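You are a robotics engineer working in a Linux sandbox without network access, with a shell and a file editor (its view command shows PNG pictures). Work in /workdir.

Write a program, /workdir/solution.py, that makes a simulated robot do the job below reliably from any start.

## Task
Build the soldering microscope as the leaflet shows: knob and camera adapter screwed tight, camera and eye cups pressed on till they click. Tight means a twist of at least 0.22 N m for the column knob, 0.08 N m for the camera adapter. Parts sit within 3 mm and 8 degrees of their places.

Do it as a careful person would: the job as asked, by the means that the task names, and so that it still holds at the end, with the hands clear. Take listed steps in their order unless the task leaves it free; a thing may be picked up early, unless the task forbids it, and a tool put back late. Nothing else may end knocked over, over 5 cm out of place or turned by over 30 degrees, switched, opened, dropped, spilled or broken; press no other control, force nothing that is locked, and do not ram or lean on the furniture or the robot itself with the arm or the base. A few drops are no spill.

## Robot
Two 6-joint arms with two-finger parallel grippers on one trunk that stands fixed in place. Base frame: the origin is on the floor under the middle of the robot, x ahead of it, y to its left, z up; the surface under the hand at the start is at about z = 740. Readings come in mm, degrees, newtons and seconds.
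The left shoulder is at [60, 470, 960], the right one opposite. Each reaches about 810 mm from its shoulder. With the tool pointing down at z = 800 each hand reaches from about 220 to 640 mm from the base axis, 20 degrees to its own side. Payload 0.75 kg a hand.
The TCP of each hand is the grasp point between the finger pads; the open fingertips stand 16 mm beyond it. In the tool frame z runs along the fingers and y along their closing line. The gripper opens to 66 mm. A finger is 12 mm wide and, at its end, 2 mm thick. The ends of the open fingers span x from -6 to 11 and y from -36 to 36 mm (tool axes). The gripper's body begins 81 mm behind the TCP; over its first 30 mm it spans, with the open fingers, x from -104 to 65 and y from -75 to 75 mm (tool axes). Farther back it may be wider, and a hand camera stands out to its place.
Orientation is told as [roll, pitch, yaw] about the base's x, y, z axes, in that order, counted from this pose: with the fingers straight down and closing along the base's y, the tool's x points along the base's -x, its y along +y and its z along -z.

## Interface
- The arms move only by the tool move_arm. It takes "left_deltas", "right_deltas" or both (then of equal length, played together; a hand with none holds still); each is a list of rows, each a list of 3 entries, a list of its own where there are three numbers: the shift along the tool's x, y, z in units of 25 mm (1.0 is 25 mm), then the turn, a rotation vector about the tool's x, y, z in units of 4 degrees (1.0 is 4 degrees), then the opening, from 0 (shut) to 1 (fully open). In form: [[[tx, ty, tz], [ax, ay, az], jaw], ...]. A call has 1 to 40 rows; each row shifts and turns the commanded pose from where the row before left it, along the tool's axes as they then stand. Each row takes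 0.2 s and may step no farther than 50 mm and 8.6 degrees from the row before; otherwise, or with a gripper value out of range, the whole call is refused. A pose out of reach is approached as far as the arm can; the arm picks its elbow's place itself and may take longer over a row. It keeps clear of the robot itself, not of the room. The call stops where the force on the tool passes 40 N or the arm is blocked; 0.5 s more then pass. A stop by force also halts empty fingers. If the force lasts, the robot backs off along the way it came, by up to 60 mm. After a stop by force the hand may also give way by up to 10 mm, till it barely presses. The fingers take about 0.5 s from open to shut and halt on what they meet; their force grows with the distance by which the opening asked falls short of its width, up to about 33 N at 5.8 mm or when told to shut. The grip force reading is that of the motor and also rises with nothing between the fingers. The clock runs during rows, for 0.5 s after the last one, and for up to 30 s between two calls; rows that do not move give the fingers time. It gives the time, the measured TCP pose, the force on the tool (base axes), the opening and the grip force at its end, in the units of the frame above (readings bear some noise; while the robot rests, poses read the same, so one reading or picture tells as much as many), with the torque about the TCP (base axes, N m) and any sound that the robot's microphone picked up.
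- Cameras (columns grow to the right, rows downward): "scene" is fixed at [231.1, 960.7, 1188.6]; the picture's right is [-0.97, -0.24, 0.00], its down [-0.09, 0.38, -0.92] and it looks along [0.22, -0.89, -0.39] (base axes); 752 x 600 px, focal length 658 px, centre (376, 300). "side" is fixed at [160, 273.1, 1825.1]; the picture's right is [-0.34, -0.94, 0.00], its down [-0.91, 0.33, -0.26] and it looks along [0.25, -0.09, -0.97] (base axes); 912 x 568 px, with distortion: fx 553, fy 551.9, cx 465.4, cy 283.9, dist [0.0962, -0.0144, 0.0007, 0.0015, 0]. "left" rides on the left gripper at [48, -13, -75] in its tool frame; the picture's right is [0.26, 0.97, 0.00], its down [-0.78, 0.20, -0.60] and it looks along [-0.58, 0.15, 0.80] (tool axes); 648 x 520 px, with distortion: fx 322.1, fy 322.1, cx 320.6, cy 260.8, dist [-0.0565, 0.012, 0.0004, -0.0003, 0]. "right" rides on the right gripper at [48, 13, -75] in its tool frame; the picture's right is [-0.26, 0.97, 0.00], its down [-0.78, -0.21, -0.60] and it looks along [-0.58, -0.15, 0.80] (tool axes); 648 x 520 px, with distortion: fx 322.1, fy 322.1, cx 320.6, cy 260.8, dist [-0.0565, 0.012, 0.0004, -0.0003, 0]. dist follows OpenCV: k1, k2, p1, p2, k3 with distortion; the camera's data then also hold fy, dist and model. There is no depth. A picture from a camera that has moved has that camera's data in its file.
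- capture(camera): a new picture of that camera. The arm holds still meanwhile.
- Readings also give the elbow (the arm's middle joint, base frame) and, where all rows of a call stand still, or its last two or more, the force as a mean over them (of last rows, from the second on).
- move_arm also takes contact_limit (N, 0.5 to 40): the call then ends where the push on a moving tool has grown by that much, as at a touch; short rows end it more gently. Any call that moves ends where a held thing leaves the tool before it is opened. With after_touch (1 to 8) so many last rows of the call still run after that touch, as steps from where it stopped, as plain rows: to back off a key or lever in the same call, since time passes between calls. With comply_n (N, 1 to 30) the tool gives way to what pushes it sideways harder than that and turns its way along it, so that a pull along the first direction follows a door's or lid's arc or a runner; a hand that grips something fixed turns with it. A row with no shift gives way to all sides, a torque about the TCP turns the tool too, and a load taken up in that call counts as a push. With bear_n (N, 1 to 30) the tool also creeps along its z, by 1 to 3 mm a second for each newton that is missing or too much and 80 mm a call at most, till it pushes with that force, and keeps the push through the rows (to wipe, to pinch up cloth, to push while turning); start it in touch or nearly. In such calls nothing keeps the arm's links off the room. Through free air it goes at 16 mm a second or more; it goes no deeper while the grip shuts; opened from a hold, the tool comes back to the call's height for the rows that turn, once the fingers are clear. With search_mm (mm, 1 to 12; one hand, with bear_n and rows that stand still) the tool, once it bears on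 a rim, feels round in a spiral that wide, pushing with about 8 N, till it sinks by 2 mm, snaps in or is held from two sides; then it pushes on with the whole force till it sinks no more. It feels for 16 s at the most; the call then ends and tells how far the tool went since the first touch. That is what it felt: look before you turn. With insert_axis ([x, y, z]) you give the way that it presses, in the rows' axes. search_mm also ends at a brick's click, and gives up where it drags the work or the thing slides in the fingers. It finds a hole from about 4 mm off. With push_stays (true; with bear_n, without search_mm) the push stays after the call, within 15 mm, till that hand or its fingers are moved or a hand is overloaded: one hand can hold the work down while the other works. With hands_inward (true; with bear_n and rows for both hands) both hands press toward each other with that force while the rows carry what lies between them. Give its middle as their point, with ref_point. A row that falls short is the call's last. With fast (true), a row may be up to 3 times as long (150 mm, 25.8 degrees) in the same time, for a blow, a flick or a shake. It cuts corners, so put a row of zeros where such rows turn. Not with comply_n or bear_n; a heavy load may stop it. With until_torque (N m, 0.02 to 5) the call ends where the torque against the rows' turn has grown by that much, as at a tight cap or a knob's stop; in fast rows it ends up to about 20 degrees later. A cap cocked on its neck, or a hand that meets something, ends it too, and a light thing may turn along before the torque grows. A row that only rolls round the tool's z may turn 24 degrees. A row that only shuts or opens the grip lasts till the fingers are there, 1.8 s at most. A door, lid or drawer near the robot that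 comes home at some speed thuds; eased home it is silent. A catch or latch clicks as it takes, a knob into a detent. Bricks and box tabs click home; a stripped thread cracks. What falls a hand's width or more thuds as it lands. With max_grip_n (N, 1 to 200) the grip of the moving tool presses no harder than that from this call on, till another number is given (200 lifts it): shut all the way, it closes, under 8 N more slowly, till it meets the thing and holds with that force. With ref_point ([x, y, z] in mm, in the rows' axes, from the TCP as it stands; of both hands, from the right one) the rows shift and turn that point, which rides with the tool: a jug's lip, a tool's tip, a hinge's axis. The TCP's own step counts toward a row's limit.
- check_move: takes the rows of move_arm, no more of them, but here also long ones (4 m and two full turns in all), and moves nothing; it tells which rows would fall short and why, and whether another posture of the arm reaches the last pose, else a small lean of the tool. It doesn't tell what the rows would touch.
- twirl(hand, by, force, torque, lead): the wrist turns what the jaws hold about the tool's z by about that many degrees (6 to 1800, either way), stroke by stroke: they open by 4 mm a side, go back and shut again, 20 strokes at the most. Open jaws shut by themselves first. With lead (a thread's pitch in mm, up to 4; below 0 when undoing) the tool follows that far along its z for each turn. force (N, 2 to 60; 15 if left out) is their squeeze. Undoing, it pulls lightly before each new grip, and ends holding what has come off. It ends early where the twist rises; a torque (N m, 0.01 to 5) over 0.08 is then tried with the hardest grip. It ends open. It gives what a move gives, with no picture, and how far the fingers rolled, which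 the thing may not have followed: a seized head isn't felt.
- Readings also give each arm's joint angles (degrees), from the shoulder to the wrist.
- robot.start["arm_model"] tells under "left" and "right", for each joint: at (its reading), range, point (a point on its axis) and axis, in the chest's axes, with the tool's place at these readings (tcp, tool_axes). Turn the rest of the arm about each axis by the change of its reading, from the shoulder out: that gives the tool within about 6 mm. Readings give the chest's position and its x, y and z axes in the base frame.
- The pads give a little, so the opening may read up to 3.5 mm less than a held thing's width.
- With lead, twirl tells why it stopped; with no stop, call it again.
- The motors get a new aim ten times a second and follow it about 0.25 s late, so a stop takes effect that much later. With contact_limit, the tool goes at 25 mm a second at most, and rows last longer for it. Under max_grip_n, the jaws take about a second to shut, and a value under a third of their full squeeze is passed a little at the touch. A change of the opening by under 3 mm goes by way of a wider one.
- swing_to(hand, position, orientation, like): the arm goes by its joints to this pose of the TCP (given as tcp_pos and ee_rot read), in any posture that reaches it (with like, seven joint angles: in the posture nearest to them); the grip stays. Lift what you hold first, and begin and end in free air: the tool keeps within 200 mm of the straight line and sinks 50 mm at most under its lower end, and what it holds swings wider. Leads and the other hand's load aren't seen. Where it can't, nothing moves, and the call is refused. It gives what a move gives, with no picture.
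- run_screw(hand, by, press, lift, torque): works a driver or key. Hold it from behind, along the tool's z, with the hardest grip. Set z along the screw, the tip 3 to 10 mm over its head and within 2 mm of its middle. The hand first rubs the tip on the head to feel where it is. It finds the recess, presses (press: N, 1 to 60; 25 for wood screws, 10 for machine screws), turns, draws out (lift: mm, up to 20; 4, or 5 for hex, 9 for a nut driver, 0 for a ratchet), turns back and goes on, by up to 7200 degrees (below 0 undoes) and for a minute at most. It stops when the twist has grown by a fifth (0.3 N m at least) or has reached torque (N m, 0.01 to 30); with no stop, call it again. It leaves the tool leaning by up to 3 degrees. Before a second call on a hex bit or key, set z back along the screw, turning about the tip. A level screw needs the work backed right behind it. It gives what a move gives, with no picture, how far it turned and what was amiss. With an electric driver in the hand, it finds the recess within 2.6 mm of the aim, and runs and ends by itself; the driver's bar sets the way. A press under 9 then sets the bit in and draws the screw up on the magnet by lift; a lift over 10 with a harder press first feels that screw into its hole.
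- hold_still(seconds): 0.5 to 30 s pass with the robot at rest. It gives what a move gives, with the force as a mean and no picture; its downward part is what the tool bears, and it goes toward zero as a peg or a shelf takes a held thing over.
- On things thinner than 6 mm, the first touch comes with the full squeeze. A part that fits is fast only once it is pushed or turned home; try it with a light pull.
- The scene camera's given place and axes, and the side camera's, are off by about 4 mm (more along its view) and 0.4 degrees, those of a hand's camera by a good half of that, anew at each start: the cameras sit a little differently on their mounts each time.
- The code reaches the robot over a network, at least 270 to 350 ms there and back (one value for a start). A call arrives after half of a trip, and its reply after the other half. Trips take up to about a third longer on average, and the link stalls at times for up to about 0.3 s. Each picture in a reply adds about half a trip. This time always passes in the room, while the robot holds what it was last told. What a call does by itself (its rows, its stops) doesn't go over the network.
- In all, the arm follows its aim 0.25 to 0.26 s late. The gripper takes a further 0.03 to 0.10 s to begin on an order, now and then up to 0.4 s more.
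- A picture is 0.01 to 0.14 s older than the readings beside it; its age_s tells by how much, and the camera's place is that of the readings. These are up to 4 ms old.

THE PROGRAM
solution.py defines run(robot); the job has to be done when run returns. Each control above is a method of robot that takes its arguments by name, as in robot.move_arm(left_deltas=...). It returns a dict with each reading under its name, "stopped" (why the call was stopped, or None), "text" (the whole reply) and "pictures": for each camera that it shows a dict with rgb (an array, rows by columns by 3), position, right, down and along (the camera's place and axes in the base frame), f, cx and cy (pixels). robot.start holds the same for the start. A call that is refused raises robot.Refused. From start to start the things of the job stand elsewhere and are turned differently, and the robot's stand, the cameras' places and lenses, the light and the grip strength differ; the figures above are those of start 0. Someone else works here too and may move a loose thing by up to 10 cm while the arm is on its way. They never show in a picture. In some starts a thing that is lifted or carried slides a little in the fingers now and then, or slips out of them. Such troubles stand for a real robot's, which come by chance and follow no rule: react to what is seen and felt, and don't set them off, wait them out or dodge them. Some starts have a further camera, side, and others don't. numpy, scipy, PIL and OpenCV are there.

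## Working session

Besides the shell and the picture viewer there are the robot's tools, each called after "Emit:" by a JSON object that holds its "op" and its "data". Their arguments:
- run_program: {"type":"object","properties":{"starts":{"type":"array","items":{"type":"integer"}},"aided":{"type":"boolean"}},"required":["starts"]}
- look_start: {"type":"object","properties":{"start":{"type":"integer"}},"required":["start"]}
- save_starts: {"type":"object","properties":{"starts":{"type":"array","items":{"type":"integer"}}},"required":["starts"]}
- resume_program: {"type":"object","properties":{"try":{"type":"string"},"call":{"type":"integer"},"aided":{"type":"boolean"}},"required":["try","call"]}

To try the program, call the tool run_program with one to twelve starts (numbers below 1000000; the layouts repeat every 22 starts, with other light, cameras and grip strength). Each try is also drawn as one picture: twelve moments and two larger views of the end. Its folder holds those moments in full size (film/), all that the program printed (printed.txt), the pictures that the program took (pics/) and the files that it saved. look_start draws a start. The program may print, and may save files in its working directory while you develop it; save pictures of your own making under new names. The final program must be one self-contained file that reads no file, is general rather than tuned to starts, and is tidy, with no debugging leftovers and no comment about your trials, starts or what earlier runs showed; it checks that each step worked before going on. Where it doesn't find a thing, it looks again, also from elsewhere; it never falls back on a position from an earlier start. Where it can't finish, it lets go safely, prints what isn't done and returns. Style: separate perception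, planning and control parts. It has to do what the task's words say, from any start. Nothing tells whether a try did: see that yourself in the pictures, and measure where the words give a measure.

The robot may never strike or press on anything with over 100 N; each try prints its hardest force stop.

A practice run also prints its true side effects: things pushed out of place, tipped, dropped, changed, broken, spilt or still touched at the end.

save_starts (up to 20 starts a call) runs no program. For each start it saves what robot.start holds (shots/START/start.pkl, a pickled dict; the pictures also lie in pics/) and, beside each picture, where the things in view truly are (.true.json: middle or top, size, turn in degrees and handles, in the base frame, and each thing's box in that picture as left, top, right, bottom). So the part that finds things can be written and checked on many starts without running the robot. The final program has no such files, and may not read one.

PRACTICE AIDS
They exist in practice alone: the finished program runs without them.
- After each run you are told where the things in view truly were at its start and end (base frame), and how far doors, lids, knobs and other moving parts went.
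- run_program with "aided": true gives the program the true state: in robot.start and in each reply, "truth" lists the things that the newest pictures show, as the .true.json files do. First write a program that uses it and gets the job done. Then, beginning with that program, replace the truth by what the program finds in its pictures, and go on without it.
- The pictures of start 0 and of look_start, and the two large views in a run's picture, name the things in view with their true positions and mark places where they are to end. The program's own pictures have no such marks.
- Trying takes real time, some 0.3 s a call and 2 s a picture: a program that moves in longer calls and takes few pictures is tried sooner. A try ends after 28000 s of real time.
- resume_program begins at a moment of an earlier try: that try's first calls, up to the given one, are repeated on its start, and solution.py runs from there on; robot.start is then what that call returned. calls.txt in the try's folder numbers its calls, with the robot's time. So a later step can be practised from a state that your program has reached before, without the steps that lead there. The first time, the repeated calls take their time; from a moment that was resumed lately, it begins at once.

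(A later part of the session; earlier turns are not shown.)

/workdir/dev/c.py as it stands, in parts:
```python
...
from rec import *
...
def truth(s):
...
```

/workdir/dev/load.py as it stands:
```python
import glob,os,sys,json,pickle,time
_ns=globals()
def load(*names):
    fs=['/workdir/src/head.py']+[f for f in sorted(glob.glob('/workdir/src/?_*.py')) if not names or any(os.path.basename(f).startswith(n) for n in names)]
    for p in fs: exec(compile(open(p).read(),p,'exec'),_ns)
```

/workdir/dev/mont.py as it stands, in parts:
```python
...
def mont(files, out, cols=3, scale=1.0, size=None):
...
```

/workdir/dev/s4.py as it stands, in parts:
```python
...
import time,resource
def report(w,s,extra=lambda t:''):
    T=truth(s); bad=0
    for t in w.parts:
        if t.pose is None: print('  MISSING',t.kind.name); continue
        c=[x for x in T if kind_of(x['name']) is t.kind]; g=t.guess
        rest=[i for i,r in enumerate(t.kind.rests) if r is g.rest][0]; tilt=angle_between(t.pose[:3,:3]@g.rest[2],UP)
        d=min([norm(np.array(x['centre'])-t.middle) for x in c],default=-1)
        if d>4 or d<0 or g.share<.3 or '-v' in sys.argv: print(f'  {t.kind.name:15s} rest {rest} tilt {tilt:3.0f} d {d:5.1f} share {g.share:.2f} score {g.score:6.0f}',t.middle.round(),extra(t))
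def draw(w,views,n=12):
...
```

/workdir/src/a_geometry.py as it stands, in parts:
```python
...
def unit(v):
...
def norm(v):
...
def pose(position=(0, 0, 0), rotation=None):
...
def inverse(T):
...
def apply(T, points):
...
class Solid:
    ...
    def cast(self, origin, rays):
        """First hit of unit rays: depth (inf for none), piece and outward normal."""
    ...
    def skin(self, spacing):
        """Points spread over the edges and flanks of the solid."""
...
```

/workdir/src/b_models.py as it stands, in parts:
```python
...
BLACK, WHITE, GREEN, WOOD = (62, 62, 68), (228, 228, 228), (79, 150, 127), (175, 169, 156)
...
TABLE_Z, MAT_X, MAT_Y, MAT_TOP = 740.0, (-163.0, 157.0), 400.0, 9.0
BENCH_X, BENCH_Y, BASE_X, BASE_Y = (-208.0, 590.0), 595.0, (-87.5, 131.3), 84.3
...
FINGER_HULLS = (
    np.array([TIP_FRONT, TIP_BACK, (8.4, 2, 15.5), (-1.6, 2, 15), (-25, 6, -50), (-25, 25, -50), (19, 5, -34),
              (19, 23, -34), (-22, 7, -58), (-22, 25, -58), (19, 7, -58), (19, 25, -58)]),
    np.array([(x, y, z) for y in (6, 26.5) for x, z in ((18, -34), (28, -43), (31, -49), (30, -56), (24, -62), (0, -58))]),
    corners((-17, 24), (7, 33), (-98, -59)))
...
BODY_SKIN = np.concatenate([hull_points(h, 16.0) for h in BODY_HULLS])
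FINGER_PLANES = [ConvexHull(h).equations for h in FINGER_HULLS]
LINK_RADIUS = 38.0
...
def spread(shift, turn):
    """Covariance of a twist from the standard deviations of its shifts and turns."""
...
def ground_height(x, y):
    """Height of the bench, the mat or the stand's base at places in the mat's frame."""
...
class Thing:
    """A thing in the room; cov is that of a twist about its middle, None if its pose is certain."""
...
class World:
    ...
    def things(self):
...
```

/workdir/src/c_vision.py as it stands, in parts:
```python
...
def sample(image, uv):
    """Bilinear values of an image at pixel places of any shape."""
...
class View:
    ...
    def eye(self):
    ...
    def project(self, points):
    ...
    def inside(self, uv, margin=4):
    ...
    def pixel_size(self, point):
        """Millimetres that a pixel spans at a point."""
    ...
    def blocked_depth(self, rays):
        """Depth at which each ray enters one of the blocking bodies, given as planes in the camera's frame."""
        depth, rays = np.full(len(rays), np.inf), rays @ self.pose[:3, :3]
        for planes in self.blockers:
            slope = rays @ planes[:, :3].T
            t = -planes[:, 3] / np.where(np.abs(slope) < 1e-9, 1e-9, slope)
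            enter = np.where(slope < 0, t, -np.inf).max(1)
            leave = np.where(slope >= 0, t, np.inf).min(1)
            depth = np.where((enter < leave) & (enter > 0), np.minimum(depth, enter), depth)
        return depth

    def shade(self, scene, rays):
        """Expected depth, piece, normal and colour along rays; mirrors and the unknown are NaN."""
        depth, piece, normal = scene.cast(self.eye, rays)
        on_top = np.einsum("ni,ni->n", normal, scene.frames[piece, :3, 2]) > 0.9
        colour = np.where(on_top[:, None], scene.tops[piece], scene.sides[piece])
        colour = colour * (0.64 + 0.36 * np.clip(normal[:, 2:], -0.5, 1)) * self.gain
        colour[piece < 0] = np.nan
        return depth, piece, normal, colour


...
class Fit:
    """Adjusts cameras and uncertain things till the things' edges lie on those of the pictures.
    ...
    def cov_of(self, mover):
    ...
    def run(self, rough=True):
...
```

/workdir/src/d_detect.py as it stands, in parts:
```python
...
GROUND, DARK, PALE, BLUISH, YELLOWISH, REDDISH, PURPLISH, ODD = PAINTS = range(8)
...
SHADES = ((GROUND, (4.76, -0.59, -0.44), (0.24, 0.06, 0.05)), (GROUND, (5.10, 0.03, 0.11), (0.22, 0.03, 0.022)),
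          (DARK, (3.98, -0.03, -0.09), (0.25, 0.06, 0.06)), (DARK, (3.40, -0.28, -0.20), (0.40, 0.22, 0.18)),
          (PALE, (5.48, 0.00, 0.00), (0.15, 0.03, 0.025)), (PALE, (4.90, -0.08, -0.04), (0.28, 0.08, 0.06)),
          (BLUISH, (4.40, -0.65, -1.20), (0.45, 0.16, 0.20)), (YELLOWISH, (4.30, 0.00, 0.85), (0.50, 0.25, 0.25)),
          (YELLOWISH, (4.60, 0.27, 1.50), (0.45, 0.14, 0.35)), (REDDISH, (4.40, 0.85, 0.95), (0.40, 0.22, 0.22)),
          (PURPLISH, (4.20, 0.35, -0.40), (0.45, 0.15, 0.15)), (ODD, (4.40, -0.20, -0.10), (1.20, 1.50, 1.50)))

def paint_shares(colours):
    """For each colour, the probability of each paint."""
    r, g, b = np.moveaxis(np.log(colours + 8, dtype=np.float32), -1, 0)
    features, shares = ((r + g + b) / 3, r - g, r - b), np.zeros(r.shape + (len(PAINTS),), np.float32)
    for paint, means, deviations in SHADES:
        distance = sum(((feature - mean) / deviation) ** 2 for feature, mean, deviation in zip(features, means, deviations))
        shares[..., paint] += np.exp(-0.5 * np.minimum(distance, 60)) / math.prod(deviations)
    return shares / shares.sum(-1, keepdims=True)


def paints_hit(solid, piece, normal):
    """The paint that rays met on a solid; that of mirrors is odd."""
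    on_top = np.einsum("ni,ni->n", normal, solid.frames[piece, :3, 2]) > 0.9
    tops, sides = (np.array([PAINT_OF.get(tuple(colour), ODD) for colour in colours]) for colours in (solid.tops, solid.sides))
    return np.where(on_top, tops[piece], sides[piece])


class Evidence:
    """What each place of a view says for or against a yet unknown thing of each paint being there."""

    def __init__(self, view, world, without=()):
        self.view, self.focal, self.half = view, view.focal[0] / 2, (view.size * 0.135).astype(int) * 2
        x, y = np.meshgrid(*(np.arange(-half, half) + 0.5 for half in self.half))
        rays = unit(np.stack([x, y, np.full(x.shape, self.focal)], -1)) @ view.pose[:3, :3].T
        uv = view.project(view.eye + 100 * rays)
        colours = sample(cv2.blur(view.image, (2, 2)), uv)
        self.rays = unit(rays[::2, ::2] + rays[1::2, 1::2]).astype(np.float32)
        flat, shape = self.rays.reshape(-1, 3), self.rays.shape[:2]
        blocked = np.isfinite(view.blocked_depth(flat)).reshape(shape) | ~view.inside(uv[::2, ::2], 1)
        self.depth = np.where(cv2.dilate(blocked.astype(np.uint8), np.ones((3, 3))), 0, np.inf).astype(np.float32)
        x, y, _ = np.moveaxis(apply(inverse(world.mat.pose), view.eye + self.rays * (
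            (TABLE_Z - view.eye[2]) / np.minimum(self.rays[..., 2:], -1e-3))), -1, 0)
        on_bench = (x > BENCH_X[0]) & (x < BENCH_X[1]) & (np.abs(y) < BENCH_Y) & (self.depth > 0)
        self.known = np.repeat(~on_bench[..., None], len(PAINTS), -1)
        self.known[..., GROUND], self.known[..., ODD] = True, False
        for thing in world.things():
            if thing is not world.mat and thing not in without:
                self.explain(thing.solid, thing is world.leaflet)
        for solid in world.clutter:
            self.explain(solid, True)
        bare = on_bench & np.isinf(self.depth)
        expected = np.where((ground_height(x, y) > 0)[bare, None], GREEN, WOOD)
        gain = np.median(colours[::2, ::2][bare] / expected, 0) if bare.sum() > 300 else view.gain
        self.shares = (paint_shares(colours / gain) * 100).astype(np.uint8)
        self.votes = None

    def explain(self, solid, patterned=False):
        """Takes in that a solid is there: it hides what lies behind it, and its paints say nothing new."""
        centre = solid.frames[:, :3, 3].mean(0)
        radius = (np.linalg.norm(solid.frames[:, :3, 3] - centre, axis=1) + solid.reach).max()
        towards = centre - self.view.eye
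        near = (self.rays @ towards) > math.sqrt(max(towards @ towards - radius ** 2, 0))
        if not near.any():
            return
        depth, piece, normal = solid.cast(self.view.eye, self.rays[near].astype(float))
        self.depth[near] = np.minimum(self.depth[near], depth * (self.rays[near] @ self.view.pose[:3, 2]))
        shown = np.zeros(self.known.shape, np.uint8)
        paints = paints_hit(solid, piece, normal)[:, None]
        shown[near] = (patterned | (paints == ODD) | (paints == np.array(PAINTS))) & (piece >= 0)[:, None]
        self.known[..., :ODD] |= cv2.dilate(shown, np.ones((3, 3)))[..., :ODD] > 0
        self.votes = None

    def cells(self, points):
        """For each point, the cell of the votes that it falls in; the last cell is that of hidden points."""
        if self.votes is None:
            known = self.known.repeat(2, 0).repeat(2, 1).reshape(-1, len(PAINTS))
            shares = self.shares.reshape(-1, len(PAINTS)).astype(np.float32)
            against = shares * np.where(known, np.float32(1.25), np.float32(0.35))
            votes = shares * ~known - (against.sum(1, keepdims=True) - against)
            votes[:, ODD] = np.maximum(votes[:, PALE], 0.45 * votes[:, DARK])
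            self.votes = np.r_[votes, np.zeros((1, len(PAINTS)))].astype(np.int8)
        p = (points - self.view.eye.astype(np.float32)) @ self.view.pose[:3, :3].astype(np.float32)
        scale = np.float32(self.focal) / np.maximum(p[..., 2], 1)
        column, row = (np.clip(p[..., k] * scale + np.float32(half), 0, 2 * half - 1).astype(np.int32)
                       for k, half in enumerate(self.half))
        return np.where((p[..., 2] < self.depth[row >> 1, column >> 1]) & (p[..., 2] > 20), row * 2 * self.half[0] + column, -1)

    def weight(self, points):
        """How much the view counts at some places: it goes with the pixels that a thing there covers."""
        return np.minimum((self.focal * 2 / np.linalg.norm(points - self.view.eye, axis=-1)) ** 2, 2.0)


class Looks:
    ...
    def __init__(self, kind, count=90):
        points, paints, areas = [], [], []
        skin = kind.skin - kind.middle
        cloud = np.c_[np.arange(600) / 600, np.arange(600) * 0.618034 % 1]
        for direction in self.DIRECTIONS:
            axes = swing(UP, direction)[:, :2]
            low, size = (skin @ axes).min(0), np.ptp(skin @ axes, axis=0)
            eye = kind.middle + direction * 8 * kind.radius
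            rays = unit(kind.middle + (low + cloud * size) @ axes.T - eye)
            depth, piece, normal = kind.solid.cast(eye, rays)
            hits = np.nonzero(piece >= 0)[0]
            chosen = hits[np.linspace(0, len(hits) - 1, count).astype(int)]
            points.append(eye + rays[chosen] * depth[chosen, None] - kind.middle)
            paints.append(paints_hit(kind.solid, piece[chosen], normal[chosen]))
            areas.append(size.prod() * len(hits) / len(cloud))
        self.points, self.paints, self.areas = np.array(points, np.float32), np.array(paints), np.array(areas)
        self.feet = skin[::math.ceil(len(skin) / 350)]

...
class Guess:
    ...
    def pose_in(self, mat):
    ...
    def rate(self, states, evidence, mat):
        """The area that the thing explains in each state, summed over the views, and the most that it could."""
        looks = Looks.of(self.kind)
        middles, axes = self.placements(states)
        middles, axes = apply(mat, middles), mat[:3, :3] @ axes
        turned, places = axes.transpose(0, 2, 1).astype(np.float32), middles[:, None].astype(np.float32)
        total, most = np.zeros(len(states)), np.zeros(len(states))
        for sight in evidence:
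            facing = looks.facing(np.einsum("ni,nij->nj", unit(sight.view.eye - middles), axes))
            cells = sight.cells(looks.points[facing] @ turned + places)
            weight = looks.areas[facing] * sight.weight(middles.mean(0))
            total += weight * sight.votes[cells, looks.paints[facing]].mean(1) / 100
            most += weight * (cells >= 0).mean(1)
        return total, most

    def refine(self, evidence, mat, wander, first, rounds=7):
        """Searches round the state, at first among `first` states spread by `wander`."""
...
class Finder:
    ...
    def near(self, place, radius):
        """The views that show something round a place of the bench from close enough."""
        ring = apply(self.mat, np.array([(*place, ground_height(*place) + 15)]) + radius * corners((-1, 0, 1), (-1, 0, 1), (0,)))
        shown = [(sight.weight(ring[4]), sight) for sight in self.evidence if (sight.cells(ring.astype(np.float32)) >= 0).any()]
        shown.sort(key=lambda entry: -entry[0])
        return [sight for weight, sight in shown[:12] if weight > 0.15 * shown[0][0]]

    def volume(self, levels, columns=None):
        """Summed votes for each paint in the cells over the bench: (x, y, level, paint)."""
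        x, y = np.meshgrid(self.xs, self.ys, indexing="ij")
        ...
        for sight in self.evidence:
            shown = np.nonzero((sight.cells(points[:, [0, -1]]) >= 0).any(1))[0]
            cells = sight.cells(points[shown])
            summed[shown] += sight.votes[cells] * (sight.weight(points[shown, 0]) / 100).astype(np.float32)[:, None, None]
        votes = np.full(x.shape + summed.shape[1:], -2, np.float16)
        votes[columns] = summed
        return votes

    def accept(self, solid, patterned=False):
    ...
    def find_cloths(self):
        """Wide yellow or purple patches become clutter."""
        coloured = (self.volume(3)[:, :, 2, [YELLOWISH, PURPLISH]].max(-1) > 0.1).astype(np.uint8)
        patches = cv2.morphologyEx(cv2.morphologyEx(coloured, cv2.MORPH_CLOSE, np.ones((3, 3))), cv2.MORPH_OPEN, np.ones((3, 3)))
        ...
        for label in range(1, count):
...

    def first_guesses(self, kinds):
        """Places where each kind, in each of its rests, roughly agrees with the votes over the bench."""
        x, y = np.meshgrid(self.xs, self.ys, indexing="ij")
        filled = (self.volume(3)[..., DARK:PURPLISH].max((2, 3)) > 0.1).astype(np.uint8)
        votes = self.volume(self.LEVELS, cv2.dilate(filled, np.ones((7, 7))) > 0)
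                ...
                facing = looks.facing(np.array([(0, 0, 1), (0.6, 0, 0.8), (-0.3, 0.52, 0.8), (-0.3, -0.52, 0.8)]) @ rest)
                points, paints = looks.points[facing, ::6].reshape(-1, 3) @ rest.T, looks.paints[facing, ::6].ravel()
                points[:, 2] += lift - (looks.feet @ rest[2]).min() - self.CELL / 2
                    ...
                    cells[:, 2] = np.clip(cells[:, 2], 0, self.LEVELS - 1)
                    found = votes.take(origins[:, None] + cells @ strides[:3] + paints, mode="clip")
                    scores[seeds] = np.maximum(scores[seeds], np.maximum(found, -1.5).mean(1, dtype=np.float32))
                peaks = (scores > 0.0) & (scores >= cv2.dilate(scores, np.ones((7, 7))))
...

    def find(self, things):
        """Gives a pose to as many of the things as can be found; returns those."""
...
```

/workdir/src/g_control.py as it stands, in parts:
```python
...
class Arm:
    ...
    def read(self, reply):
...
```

```bash
cd /workdir; python - <<'E'
p='src/c_vision.py'; s=open(p).read()
a=s.index("        depth, rays = np.full(len(rays), np.inf), rays @ self.pose[:3, :3]"); b=s.index("    def shade(self")
s=s[:a]+'''        depth, rays = np.full(len(rays), np.inf), (rays @ self.pose[:3, :3]).T.astype(np.float32)
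        for planes in self.blockers:
            slope = planes[:, :3].astype(np.float32) @ rays + np.float32(1e-9)
            t = -planes[:, 3:].astype(np.float32) / slope
            enter, leave = (t * (slope < 0)).max(0), np.where(slope > 0, t, np.float32(1e9)).min(0)
            depth = np.where((enter < leave) & (enter > 0), np.minimum(depth, enter), depth)
        return depth

'''+s[b:]
open(p,'w').write(s)
p='src/b_models.py'; s=open(p).read()
s=s.replace("[ConvexHull(h).equations for h in FINGER_HULLS]","[np.unique(ConvexHull(h).equations.round(5), axis=0) for h in FINGER_HULLS]")
open(p,'w').write(s)
p='src/d_detect.py'; s=open(p).read()
a=s.index("def paint_shares"); b=s.index("def paints_hit")
s=s[:a]+'''def paint_shares(colours):
    """The probability of each paint (first axis) for each colour."""
    r, g, b = (np.log(channel + 8, dtype=np.float32) for channel in np.moveaxis(colours, -1, 0))
    features, shares = ((r + g + b) / 3, r - g, r - b), np.zeros((len(PAINTS),) + r.shape, np.float32)
    for paint, means, deviations in SHADES:
        distance = sum(((feature - mean) / deviation) ** 2 for feature, mean, deviation in zip(features, means, deviations))
        shares[paint] += np.exp(-0.5 * np.minimum(distance, 60)) / math.prod(deviations)
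    return shares / shares.sum(0)


'''+s[b:]
a=s.index("class Evidence:"); b=s.index("    def weight(self, points):")
s=s[:a]+'''class Evidence:
    """What each place of a view says for or against a yet unknown thing of each paint being there.

    Votes lie on a pinhole grid of half the picture's resolution; what is known to be there, on one of a quarter.
    """

    def __init__(self, view, world, without=()):
        self.view, self.focal, self.half = view, view.focal[0] / 2, (view.size * 0.135).astype(int) * 2
        x, y = np.meshgrid(*(np.arange(-half, half) + 0.5 for half in self.half))
        rays = np.stack([x, y, np.full(x.shape, self.focal)], -1) @ view.pose[:3, :3].T
        uv = view.project(view.eye + rays)
        colours = sample(cv2.GaussianBlur(view.image, (3, 3), 0.7), uv)
        self.rays = unit(rays[::2, ::2] + rays[1::2, 1::2]).astype(np.float32)
        blocked = np.isfinite(view.blocked_depth(self.rays.reshape(-1, 3))).reshape(self.rays.shape[:2])
        blocked = cv2.dilate((blocked | ~view.inside(uv[::2, ::2], 1)).astype(np.uint8), np.ones((3, 3)))
        self.depth = np.where(blocked, 0, np.inf).astype(np.float32)
        x, y, _ = np.moveaxis(apply(inverse(world.mat.pose), view.eye + self.rays * (
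            (TABLE_Z - view.eye[2]) / np.minimum(self.rays[..., 2:], -1e-3))), -1, 0)
        on_bench = (x > BENCH_X[0]) & (x < BENCH_X[1]) & (np.abs(y) < BENCH_Y) & (self.depth > 0)
        self.known = np.repeat(~on_bench[None], len(PAINTS), 0)
        self.known[GROUND], self.known[ODD], self.shares = True, False, None
        for thing in world.things():
            if thing is not world.mat and thing not in without:
                self.explain(thing.solid, thing is world.leaflet)
        for solid in world.clutter:
            self.explain(solid, True)
        bare = on_bench & np.isinf(self.depth)
        expected = np.where((ground_height(x, y) > 0)[bare, None], GREEN, WOOD)
        gain = np.median(colours[::2, ::2][bare] / expected, 0) if bare.sum() > 300 else view.gain
        self.shares = (paint_shares(colours / gain) * 100).astype(np.uint8)
        self.votes = np.zeros((len(PAINTS), 2 * self.half[1] + 1, 2 * self.half[0]), np.int8)
        self.count_votes(0, len(self.depth))

    def count_votes(self, first, last):
        known = self.known[:, first:last].repeat(2, 1).repeat(2, 2)
        shares = self.shares[:, 2 * first:2 * last].astype(np.float32)
        against = shares * (known * np.float32(0.9) + np.float32(0.35))
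        votes = shares * ~known - (against.sum(0) - against)
        votes[ODD] = np.maximum(votes[PALE], 0.45 * votes[DARK])
        self.votes[:, 2 * first:2 * last] = votes

    def explain(self, solid, patterned=False):
        """Takes in that a solid is there: it hides what lies behind it, and its paints say nothing new."""
        centre = solid.frames[:, :3, 3].mean(0)
        radius = (np.linalg.norm(solid.frames[:, :3, 3] - centre, axis=1) + solid.reach).max()
        towards = (centre - self.view.eye).astype(np.float32)
        near = self.rays @ towards > math.sqrt(max(towards @ towards - radius ** 2, 0))
        if not near.any():
            return
        depth, piece, normal = solid.cast(self.view.eye, self.rays[near].astype(float))
        self.depth[near] = np.minimum(self.depth[near], depth * (self.rays[near] @ self.view.pose[:3, 2]))
        paints, shown = paints_hit(solid, piece, normal), np.zeros(near.shape, np.uint8)
        for paint in PAINTS[DARK:ODD]:
            shown[near] = (patterned | (paints == ODD) | (paints == paint)) & (piece >= 0)
            self.known[paint] |= cv2.dilate(shown, np.ones((3, 3))) > 0
        if self.shares is not None:
            rows = np.nonzero(near.any(1))[0]
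            self.count_votes(max(rows[0] - 1, 0), min(rows[-1] + 2, len(near)))

    def cells(self, x, y, z):
        """Cells of the votes for points in the camera's frame; hidden points get a cell without votes, -1."""
        scale = np.float32(self.focal) / np.maximum(z, 1)
        column, row = (np.clip(p * scale + np.float32(half), 0, 2 * half - 1).astype(np.int32) for p, half in zip((x, y), self.half))
        shown = (z < self.depth.take((row >> 1) * int(self.half[0]) + (column >> 1))) & (z > 20)
        return (row * int(2 * self.half[0]) + column + 1) * shown - 1

    def cells_at(self, points):
        T = inverse(self.view.pose).astype(np.float32)
        return self.cells(*(T[:3, :3] @ points.reshape(-1, 3).T.astype(np.float32) + T[:3, 3:])).reshape(points.shape[:-1])

'''+s[b:]
s=s.replace("np.array(points, np.float32), np.array(paints), np.array(areas)","np.array(points, np.float32).transpose(0, 2, 1).copy(), np.array(paints), np.array(areas)")
a=s.index("        turned, places = axes.transpose"); b=s.index("            most += weight")
s=s[:a]+'''        total, most = np.zeros(len(states)), np.zeros(len(states))
        for sight in evidence:
            T, facing = inverse(sight.view.pose), looks.facing(np.einsum("ni,nij->nj", sight.view.eye - middles, axes))
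            points = (T[:3, :3] @ axes).astype(np.float32) @ looks.points[facing] + apply(T, middles)[..., None].astype(np.float32)
            cells = sight.cells(*points.transpose(1, 0, 2))
            weight = looks.areas[facing] * sight.weight(middles.mean(0))
            total += weight * sight.votes.take(cells + looks.paints[facing] * sight.votes[0].size).sum(1) / cells.shape[1] / 100
'''+s[b:]
s=s.replace("(sight.cells(ring.astype(np.float32)) >= 0)","(sight.cells_at(ring) >= 0)")
s=s.replace("""            shown = np.nonzero((sight.cells(points[:, [0, -1]]) >= 0).any(1))[0]
            cells = sight.cells(points[shown])
            summed[shown] += sight.votes[cells] * (sight.weight(points[shown, 0]) / 100).astype(np.float32)[:, None, None]
""","""            weight = sight.weight(points[:, 0]).astype(np.float32) / 100
            shown = np.nonzero((sight.cells_at(points[:, [0, -1]]) >= 0).any(1) & (weight > 0.002))[0]
            votes = sight.votes.reshape(len(PAINTS), -1).T.copy()
            summed[shown] += votes.take(sight.cells_at(points[shown]), 0) * weight[shown, None, None]
""")
s=s.replace("votes = np.full(x.shape + summed.shape[1:], -2, np.float16)\n        votes[columns] = summed","votes = np.full(x.shape + summed.shape[1:], -15, np.int8)\n        votes[columns] = np.clip(summed * 10, -15, 127)")
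s=s.replace(".max(-1) > 0.1)",".max(-1) > 0)").replace(".max((2, 3)) > 0.1)",".max((2, 3)) > 0)")
s=s.replace("Summed votes for each paint in","Summed votes, in tenths, for each paint in")
s=s.replace("points, paints = looks.points[facing, ::6].reshape(-1, 3) @ rest.T, looks.paints[facing, ::6].ravel()","points, paints = np.hstack(looks.points[facing, :, ::6]).T @ rest.T, looks.paints[facing, ::6].ravel()")
s=s.replace("""found = votes.take(origins[:, None] + cells @ strides[:3] + paints, mode="clip")
                    scores[seeds] = np.maximum(scores[seeds], np.maximum(found, -1.5).mean(1, dtype=np.float32))""","""found = votes.take((cells @ strides[:3] + paints)[:, None] + origins, mode="clip")
                    scores[seeds] = np.maximum(scores[seeds], found.sum(0, dtype=np.int16) / (10 * len(found)))""")
a=s.index("    def find(self, things):")
s=s[:a]+'''    def rate(self, guess, age):
        sights, guess.age = self.near(guess.state[:2], 0.6 * guess.kind.radius), age
        if guess.refined:
            guess.refine(sights, self.mat, (0, 0, 0, 0), 1, 1)
        else:
            guess.refine(sights, self.mat, (8, 8, 180, 16), 160 if guess.turns_matter else 40)

    def fitted(self, guess, views):
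        """The thing of a guess fitted to the edges in some views, and how well it agrees with them."""
        thing = Thing(guess.kind, guess.pose_in(self.mat), spread((2, 2, 1), (3, 3, 5)))
        fit = Fit(views, [thing], self.world).run(rough=False)
        thing.cov = fit.cov_of(thing)
        return guess.score * (0.3 + fit.support[thing]), thing

    def find(self, things):
        """Gives a pose to as many of the things as can be found; returns those."""
        missing, found = list(things), []
        guesses = self.first_guesses(dict.fromkeys(thing.kind for thing in things))
        while guesses and missing:
            best = max(guesses, key=lambda g: g.score)
            rivals = [g for g in guesses if g.score >= 0.8 * best.score and norm(g.state[:2] - best.state[:2]) < 18]
            stale = [best] if best.age < len(found) else [g for g in rivals if g.age < len(found)]
            for guess in stale:
                self.rate(guess, len(found))
                if guess.share < self.LEAST_SHARE:
                    guesses.remove(guess)
            if stale:
                continue
            points = apply(best.pose_in(self.mat), best.kind.skin[::7])
            sights = sorted(self.evidence, key=lambda e: -(e.cells_at(points) >= 0).mean() ** 2 * e.weight(points[0]))
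            fits = [(*self.fitted(g, [sight.view for sight in sights[:4]]), g) for g in sorted(rivals, key=lambda g: -g.score)[:4]]
            _, fitted, best = max(fits, key=lambda entry: entry[0])
            thing = next(thing for thing in missing if thing.kind is fitted.kind)
            thing.pose, thing.guess, thing.fits = fitted.pose, best, fits
            missing.remove(thing)
            found.append(thing)
            self.accept(thing.solid)
            kinds, covered = {thing.kind for thing in missing}, apply(inverse(self.mat) @ thing.pose, thing.kind.skin)[:, :2]
            guesses = [g for g in guesses if g.kind in kinds and g not in rivals and np.abs(covered - g.state[:2]).sum(1).min() > 7]
        return found
'''
open(p,'w').write(s)
p='dev/s4.py'; s=open(p).read()
s=s.replace("extra=lambda t:''","extra=lambda t:[(g.kind.name[-6:],round(g.score),round(a/g.score-.3,2)) for a,_,g in t.fits]")
s=s.replace("d=min([norm(np.array(x['centre'])-t.middle)","d=min([norm(np.array(x['centre'])-t.middle-off)").replace("    T=truth(s); bad=0\n","""    T=truth(s); bad=0
    off=np.median([min([np.array(x['centre'])-t.middle for x in T],key=norm) for t in w.parts if t.pose is not None],0)
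""").replace("if d>4 or d<0 or g.share<.3","if d>3 or (d<0 and (rest or tilt>5)) or g.share<.4")
open(p,'w').write(s)
E
cd dev; python -m cProfile -o /tmp/p.prof s4.py 11 -v; python -c "
import pstats; pstats.Stats('/tmp/p.prof').sort_stats('cumtime').print_stats(22)" | tail -21 | cut -c1-130
```

```text
11 time 2.9 2.0 23.8 leaflet [272. 127.   2.] 3 cloths 2 MB 203
  stage plate     rest 0 tilt   0 d   0.9 share 0.92 score  30960 [333. 196. 754.] [(' plate', 30960, np.float64(0.98)), (' plate', 30912, np.float64(0.98))]
  stage clip      rest 0 tilt   3 d   0.4 share 0.71 score   3306 [302. -16. 757.] [('e clip', 3306, np.float64(0.84))]
  stage clip      rest 0 tilt   2 d   0.7 share 0.80 score   2608 [395. 319. 747.] [('e clip', 2608, np.float64(0.89))]
  spot lamp       rest 2 tilt   6 d   1.2 share 0.76 score   7016 [ 657. -110.  751.] [('t lamp', 7016, np.float64(0.75)), ('t lamp', 6955, np.float64(0.6))]
  spot lamp       rest 0 tilt   0 d   0.5 share 0.51 score   4442 [ 303. -298.  781.] [('t lamp', 4442, np.float64(0.85))]
  ring light      rest 0 tilt   1 d   0.2 share 0.87 score  44681 [584.  81. 761.] [(' light', 44681, np.float64(0.89))]
  guard lens      rest 0 tilt   0 d   0.9 share 0.58 score   7340 [ 449. -431.  759.] [('d lens', 7340, np.float64(0.94))]
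  spacer sleeve   rest 0 tilt   1 d   1.2 share 0.85 score   3812 [ 307. -500.  761.] [('sleeve', 3812, np.float64(0.83))]
  focus arm       rest 0 tilt   8 d   0.6 share 0.63 score  25594 [494. 286. 771.] [('us arm', 25594, np.float64(0.89))]
  column washer   rest 0 tilt   1 d   0.7 share 0.77 score   2935 [ 321. -370.  758.] [('washer', 2935, np.float64(0.85)), ('washer', 2399, np.float64(0.87))]
  column knob     rest 0 tilt  22 d   2.2 share 0.89 score   6052 [ 426. -518.  757.] [('n knob', 6052, np.float64(0.8)), ('n knob', 5842, np.float64(0.33))]
  zoom body       rest 2 tilt   0 d   1.3 share 0.83 score  20418 [ 687. -309.  769.] [('m body', 20418, np.float64(0.76))]
  prism head      rest 0 tilt   0 d   1.1 share 0.74 score  38083 [ 561. -408.  782.] [('m head', 38083, np.float64(0.84))]
  camera adapter  rest 1 tilt   5 d   3.7 share 0.45 score   2421 [ 634. -497.  755.] [('dapter', 2421, np.float64(0.53))]
  camera          rest 0 tilt   0 d  -1.0 share 0.71 score   7984 [ 634. -198.  756.] [('camera', 7984, np.float64(0.91)), ('camera', 7505, np.float64(0.49))]
  eyepiece        rest 0 tilt   0 d   0.6 share 0.40 score   5195 [487.  28. 773.] [('epiece', 5195, np.float64(0.81))]
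  eyepiece        rest 0 tilt   0 d   0.5 share 0.30 score   3388 [ 399. -293.  773.] [('epiece', 3388, np.float64(0.85))]
  eye cup         rest 0 tilt   1 d  -1.0 share 0.81 score   4434 [ 461. -354.  756.] [('ye cup', 4434, np.float64(0.82))]
  eye cup         rest 0 tilt   0 d  -1.0 share 0.74 score   3806 [ 268. -160.  747.] [('ye cup', 3806, np.float64(0.92))]
      121    0.003    0.000    8.476    0.070 /workdir/src/d_detect.py:319(rate)
      122    0.107    0.001    8.451    0.069 /workdir/src/d_detect.py:222(refine)
      738    1.848    0.003    8.247    0.011 /workdir/src/d_detect.py:207(rate)
       24    0.002    0.000    7.599    0.317 /workdir/src/d_detect.py:326(fitted)
       24    0.037    0.002    7.564    0.315 /workdir/src/c_vision.py:312(run)
      130    0.047    0.000    6.512    0.050 /workdir/src/c_vision.py:261(sightings)
        1    0.378    0.378    5.895    5.895 /workdir/src/d_detect.py:294(first_guesses)
      515    0.353    0.001    5.785    0.011 /workdir/src/c_vision.py:86(__init__)
     2547    3.557    0.001    5.581    0.002 /workdir/src/a_geometry.py:175(cast)
     1535    0.005    0.000    3.845    0.003 /workdir/src/d_detect.py:168(of)
       16    0.357    0.022    3.840    0.240 /workdir/src/d_detect.py:150(__init__)
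    11587    1.355    0.000    3.163    0.000 /workdir/src/d_detect.py:126(cells)
        1    0.027    0.027    2.884    2.884 /workdir/src/d_detect.py:241(__init__)
       28    0.273    0.010    2.856    0.102 /workdir/src/d_detect.py:73(__init__)
      644    0.509    0.001    2.686    0.004 /workdir/src/d_detect.py:108(explain)
      515    0.125    0.000    2.517    0.005 /workdir/src/c_vision.py:73(shade)
       22    0.007    0.000    2.346    0.107 /workdir/src/d_detect.py:269(accept)
   101622    2.167    0.000    2.167    0.000 {method 'reduce' of 'numpy.ufunc' objects}
    19537    1.646    0.000    1.646    0.000 {method 'take' of 'numpy.ndarray' objects}
```

```bash
cd /workdir/dev; sed -i "s/round(a\/g.score-.3,2)/float(round(a\/g.score-.3,2))/" s4.py; (python s4.py 1 3 8 12 > /tmp/o1 &  python s4.py 16 20 21 > /tmp/o2; wait); cat /tmp/o1 /tmp/o2 | cut -c1-190
```

```text
1 time 3.9 2.5 23.0 leaflet [265. 104.   2.] 16 cloths 2 MB 201
  eye cup         rest 0 tilt  22 d  -1.0 share 0.67 score   3404 [331. -60. 753.] [('ye cup', 3404, 0.93)]
3 time 3.8 1.9 20.8 leaflet [277.  98.   2.] 12 cloths 2 MB 286
  stage clip      rest 2 tilt   3 d   1.9 share 0.36 score    838 [371. 218. 745.] [('e clip', 838, 0.85), ('e clip', 736, 0.47)]
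  camera adapter  rest 0 tilt   2 d   0.8 share 0.26 score    900 [ 438. -446.  767.] [('dapter', 900, 0.88)]
  eyepiece        rest 0 tilt   0 d   0.6 share 0.37 score   2316 [ 368. -330.  764.] [('epiece', 2316, 0.82)]
  eye cup         rest 0 tilt  27 d  -1.0 share 0.49 score   2862 [382. -70. 754.] [('ye cup', 2862, 0.88)]
8 time 2.7 1.6 22.6 leaflet [297. 118.   2.] 10 cloths 2 MB 290
  camera adapter  rest 1 tilt   3 d 365.0 share 0.62 score   3927 [ 727. -245.  759.] [('dapter', 3927, 0.41)]
  eyepiece        rest 0 tilt   0 d   1.1 share 0.39 score   5653 [513. -81. 773.] [('epiece', 5653, 0.87)]
12 time 3.3 2.1 20.5 leaflet [296.  81.   2.] 0 cloths 2 MB 290
  stage clip      rest 0 tilt   5 d 281.1 share 0.74 score   1965 [675. -70. 747.] [('e clip', 2017, 0.48), ('e clip', 1965, 0.68)]
  column washer   rest 0 tilt  11 d 397.5 share 0.68 score   1942 [ 652. -156.  747.] [('washer', 1942, 0.47), ('washer', 1642, 0.38)]
  camera adapter  rest 1 tilt   0 d   4.0 share 0.75 score   4284 [ 446. -451.  752.] [('dapter', 4284, 0.74)]
  eyepiece        rest 0 tilt   1 d   0.8 share 0.36 score   3192 [ 417. -299.  774.] [('epiece', 3192, 0.8)]
  eye cup         rest 0 tilt   8 d  -1.0 share 0.71 score   2988 [ 272. -274.  755.] [('ye cup', 2988, 0.58)]
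16 time 3.9 2.1 23.9 leaflet [313. 147.   2.] -19 cloths 2 MB 205
  MISSING spot lamp
  guard lens      rest 0 tilt   0 d   0.8 share 0.39 score   9429 [ 556. -193.  759.] [('d lens', 9429, 0.94)]
  camera          rest 2 tilt   2 d  -1.0 share 0.76 score   3835 [ 473. -401.  761.] [('camera', 3835, 0.75)]
  eyepiece        rest 0 tilt   1 d   0.2 share 0.37 score   3706 [533. -96. 773.] [('epiece', 3706, 0.76)]
20 time 4.5 1.9 19.2 leaflet [299.  70.   2.] 0 cloths 2 MB 286
  stage clip      rest 1 tilt  10 d   5.3 share 0.44 score   1728 [681. 314. 746.] [('e clip', 1728, 0.61), ('e clip', 1550, 0.42)]
  camera adapter  rest 1 tilt   5 d 252.1 share 0.50 score    438 [875. -83. 756.] [('dapter', 438, 0.56)]
  camera          rest 2 tilt   2 d  -1.0 share 0.84 score   4970 [ 344. -396.  761.] [('camera', 4970, 0.7)]
  eyepiece        rest 0 tilt   0 d   0.4 share 0.22 score   1446 [ 317. -152.  764.] [('epiece', 1446, 0.81)]
21 time 2.8 1.7 20.2 leaflet [267.  87.   2.] 1 cloths 2 MB 290
  camera adapter  rest 1 tilt   5 d 171.7 share 0.74 score   1427 [ 927. -224.  757.] [('dapter', 1427, 0.35)]
  eye cup         rest 0 tilt  26 d  -1.0 share 0.89 score   3120 [ 407. -520.  754.] [('ye cup', 3120, 0.92)]
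```

```bash
cd /workdir/dev; cat > s6.py <<'E'
from c import *
from s4 import draw
def crops(views,p,n=4,half=60,w=None):
    c=[]
    for v in views:
        uv=v.project(np.array(p,float)); r=unit(np.array(p,float)-v.eye)[None]
        if v.inside(uv,10) and np.isinf(v.blocked_depth(r))[0]: c.append((v.pixel_size(p),len(c),v,uv))
    out=[]
    for px,_,v,uv in sorted(c)[:n]:
        h=int(half/px); im=v.image[...,::-1].copy() if w is None else draw(w,[v])[0]
        out.append(cv2.resize(cv2.getRectSubPix(im,(2*h,2*h),tuple(map(float,uv))),(240,240),interpolation=cv2.INTER_CUBIC))
    return out+[np.zeros((240,240,3),np.uint8)]*(n-len(out))
if __name__=='__main__':
    ims=[]
    for s,p,h in((12,(272,-272,758),40),(12,(652,-156,747),60),(12,(675,-70,747),120),(12,(550,459,748),60),(16,(784,450,751),60),(20,(762,-306,759),60),(21,(779,-303,759),60),(8,(580,-578,768),60)):
        M,views,fv,cal=pickle.load(open(f'../runs/012_start{s}/views.pkl','rb')); ims+=crops(views,p,4,h)
    mont(ims,'../view/a.png',8)
E
python s6.py
```

```text
(no output)
```

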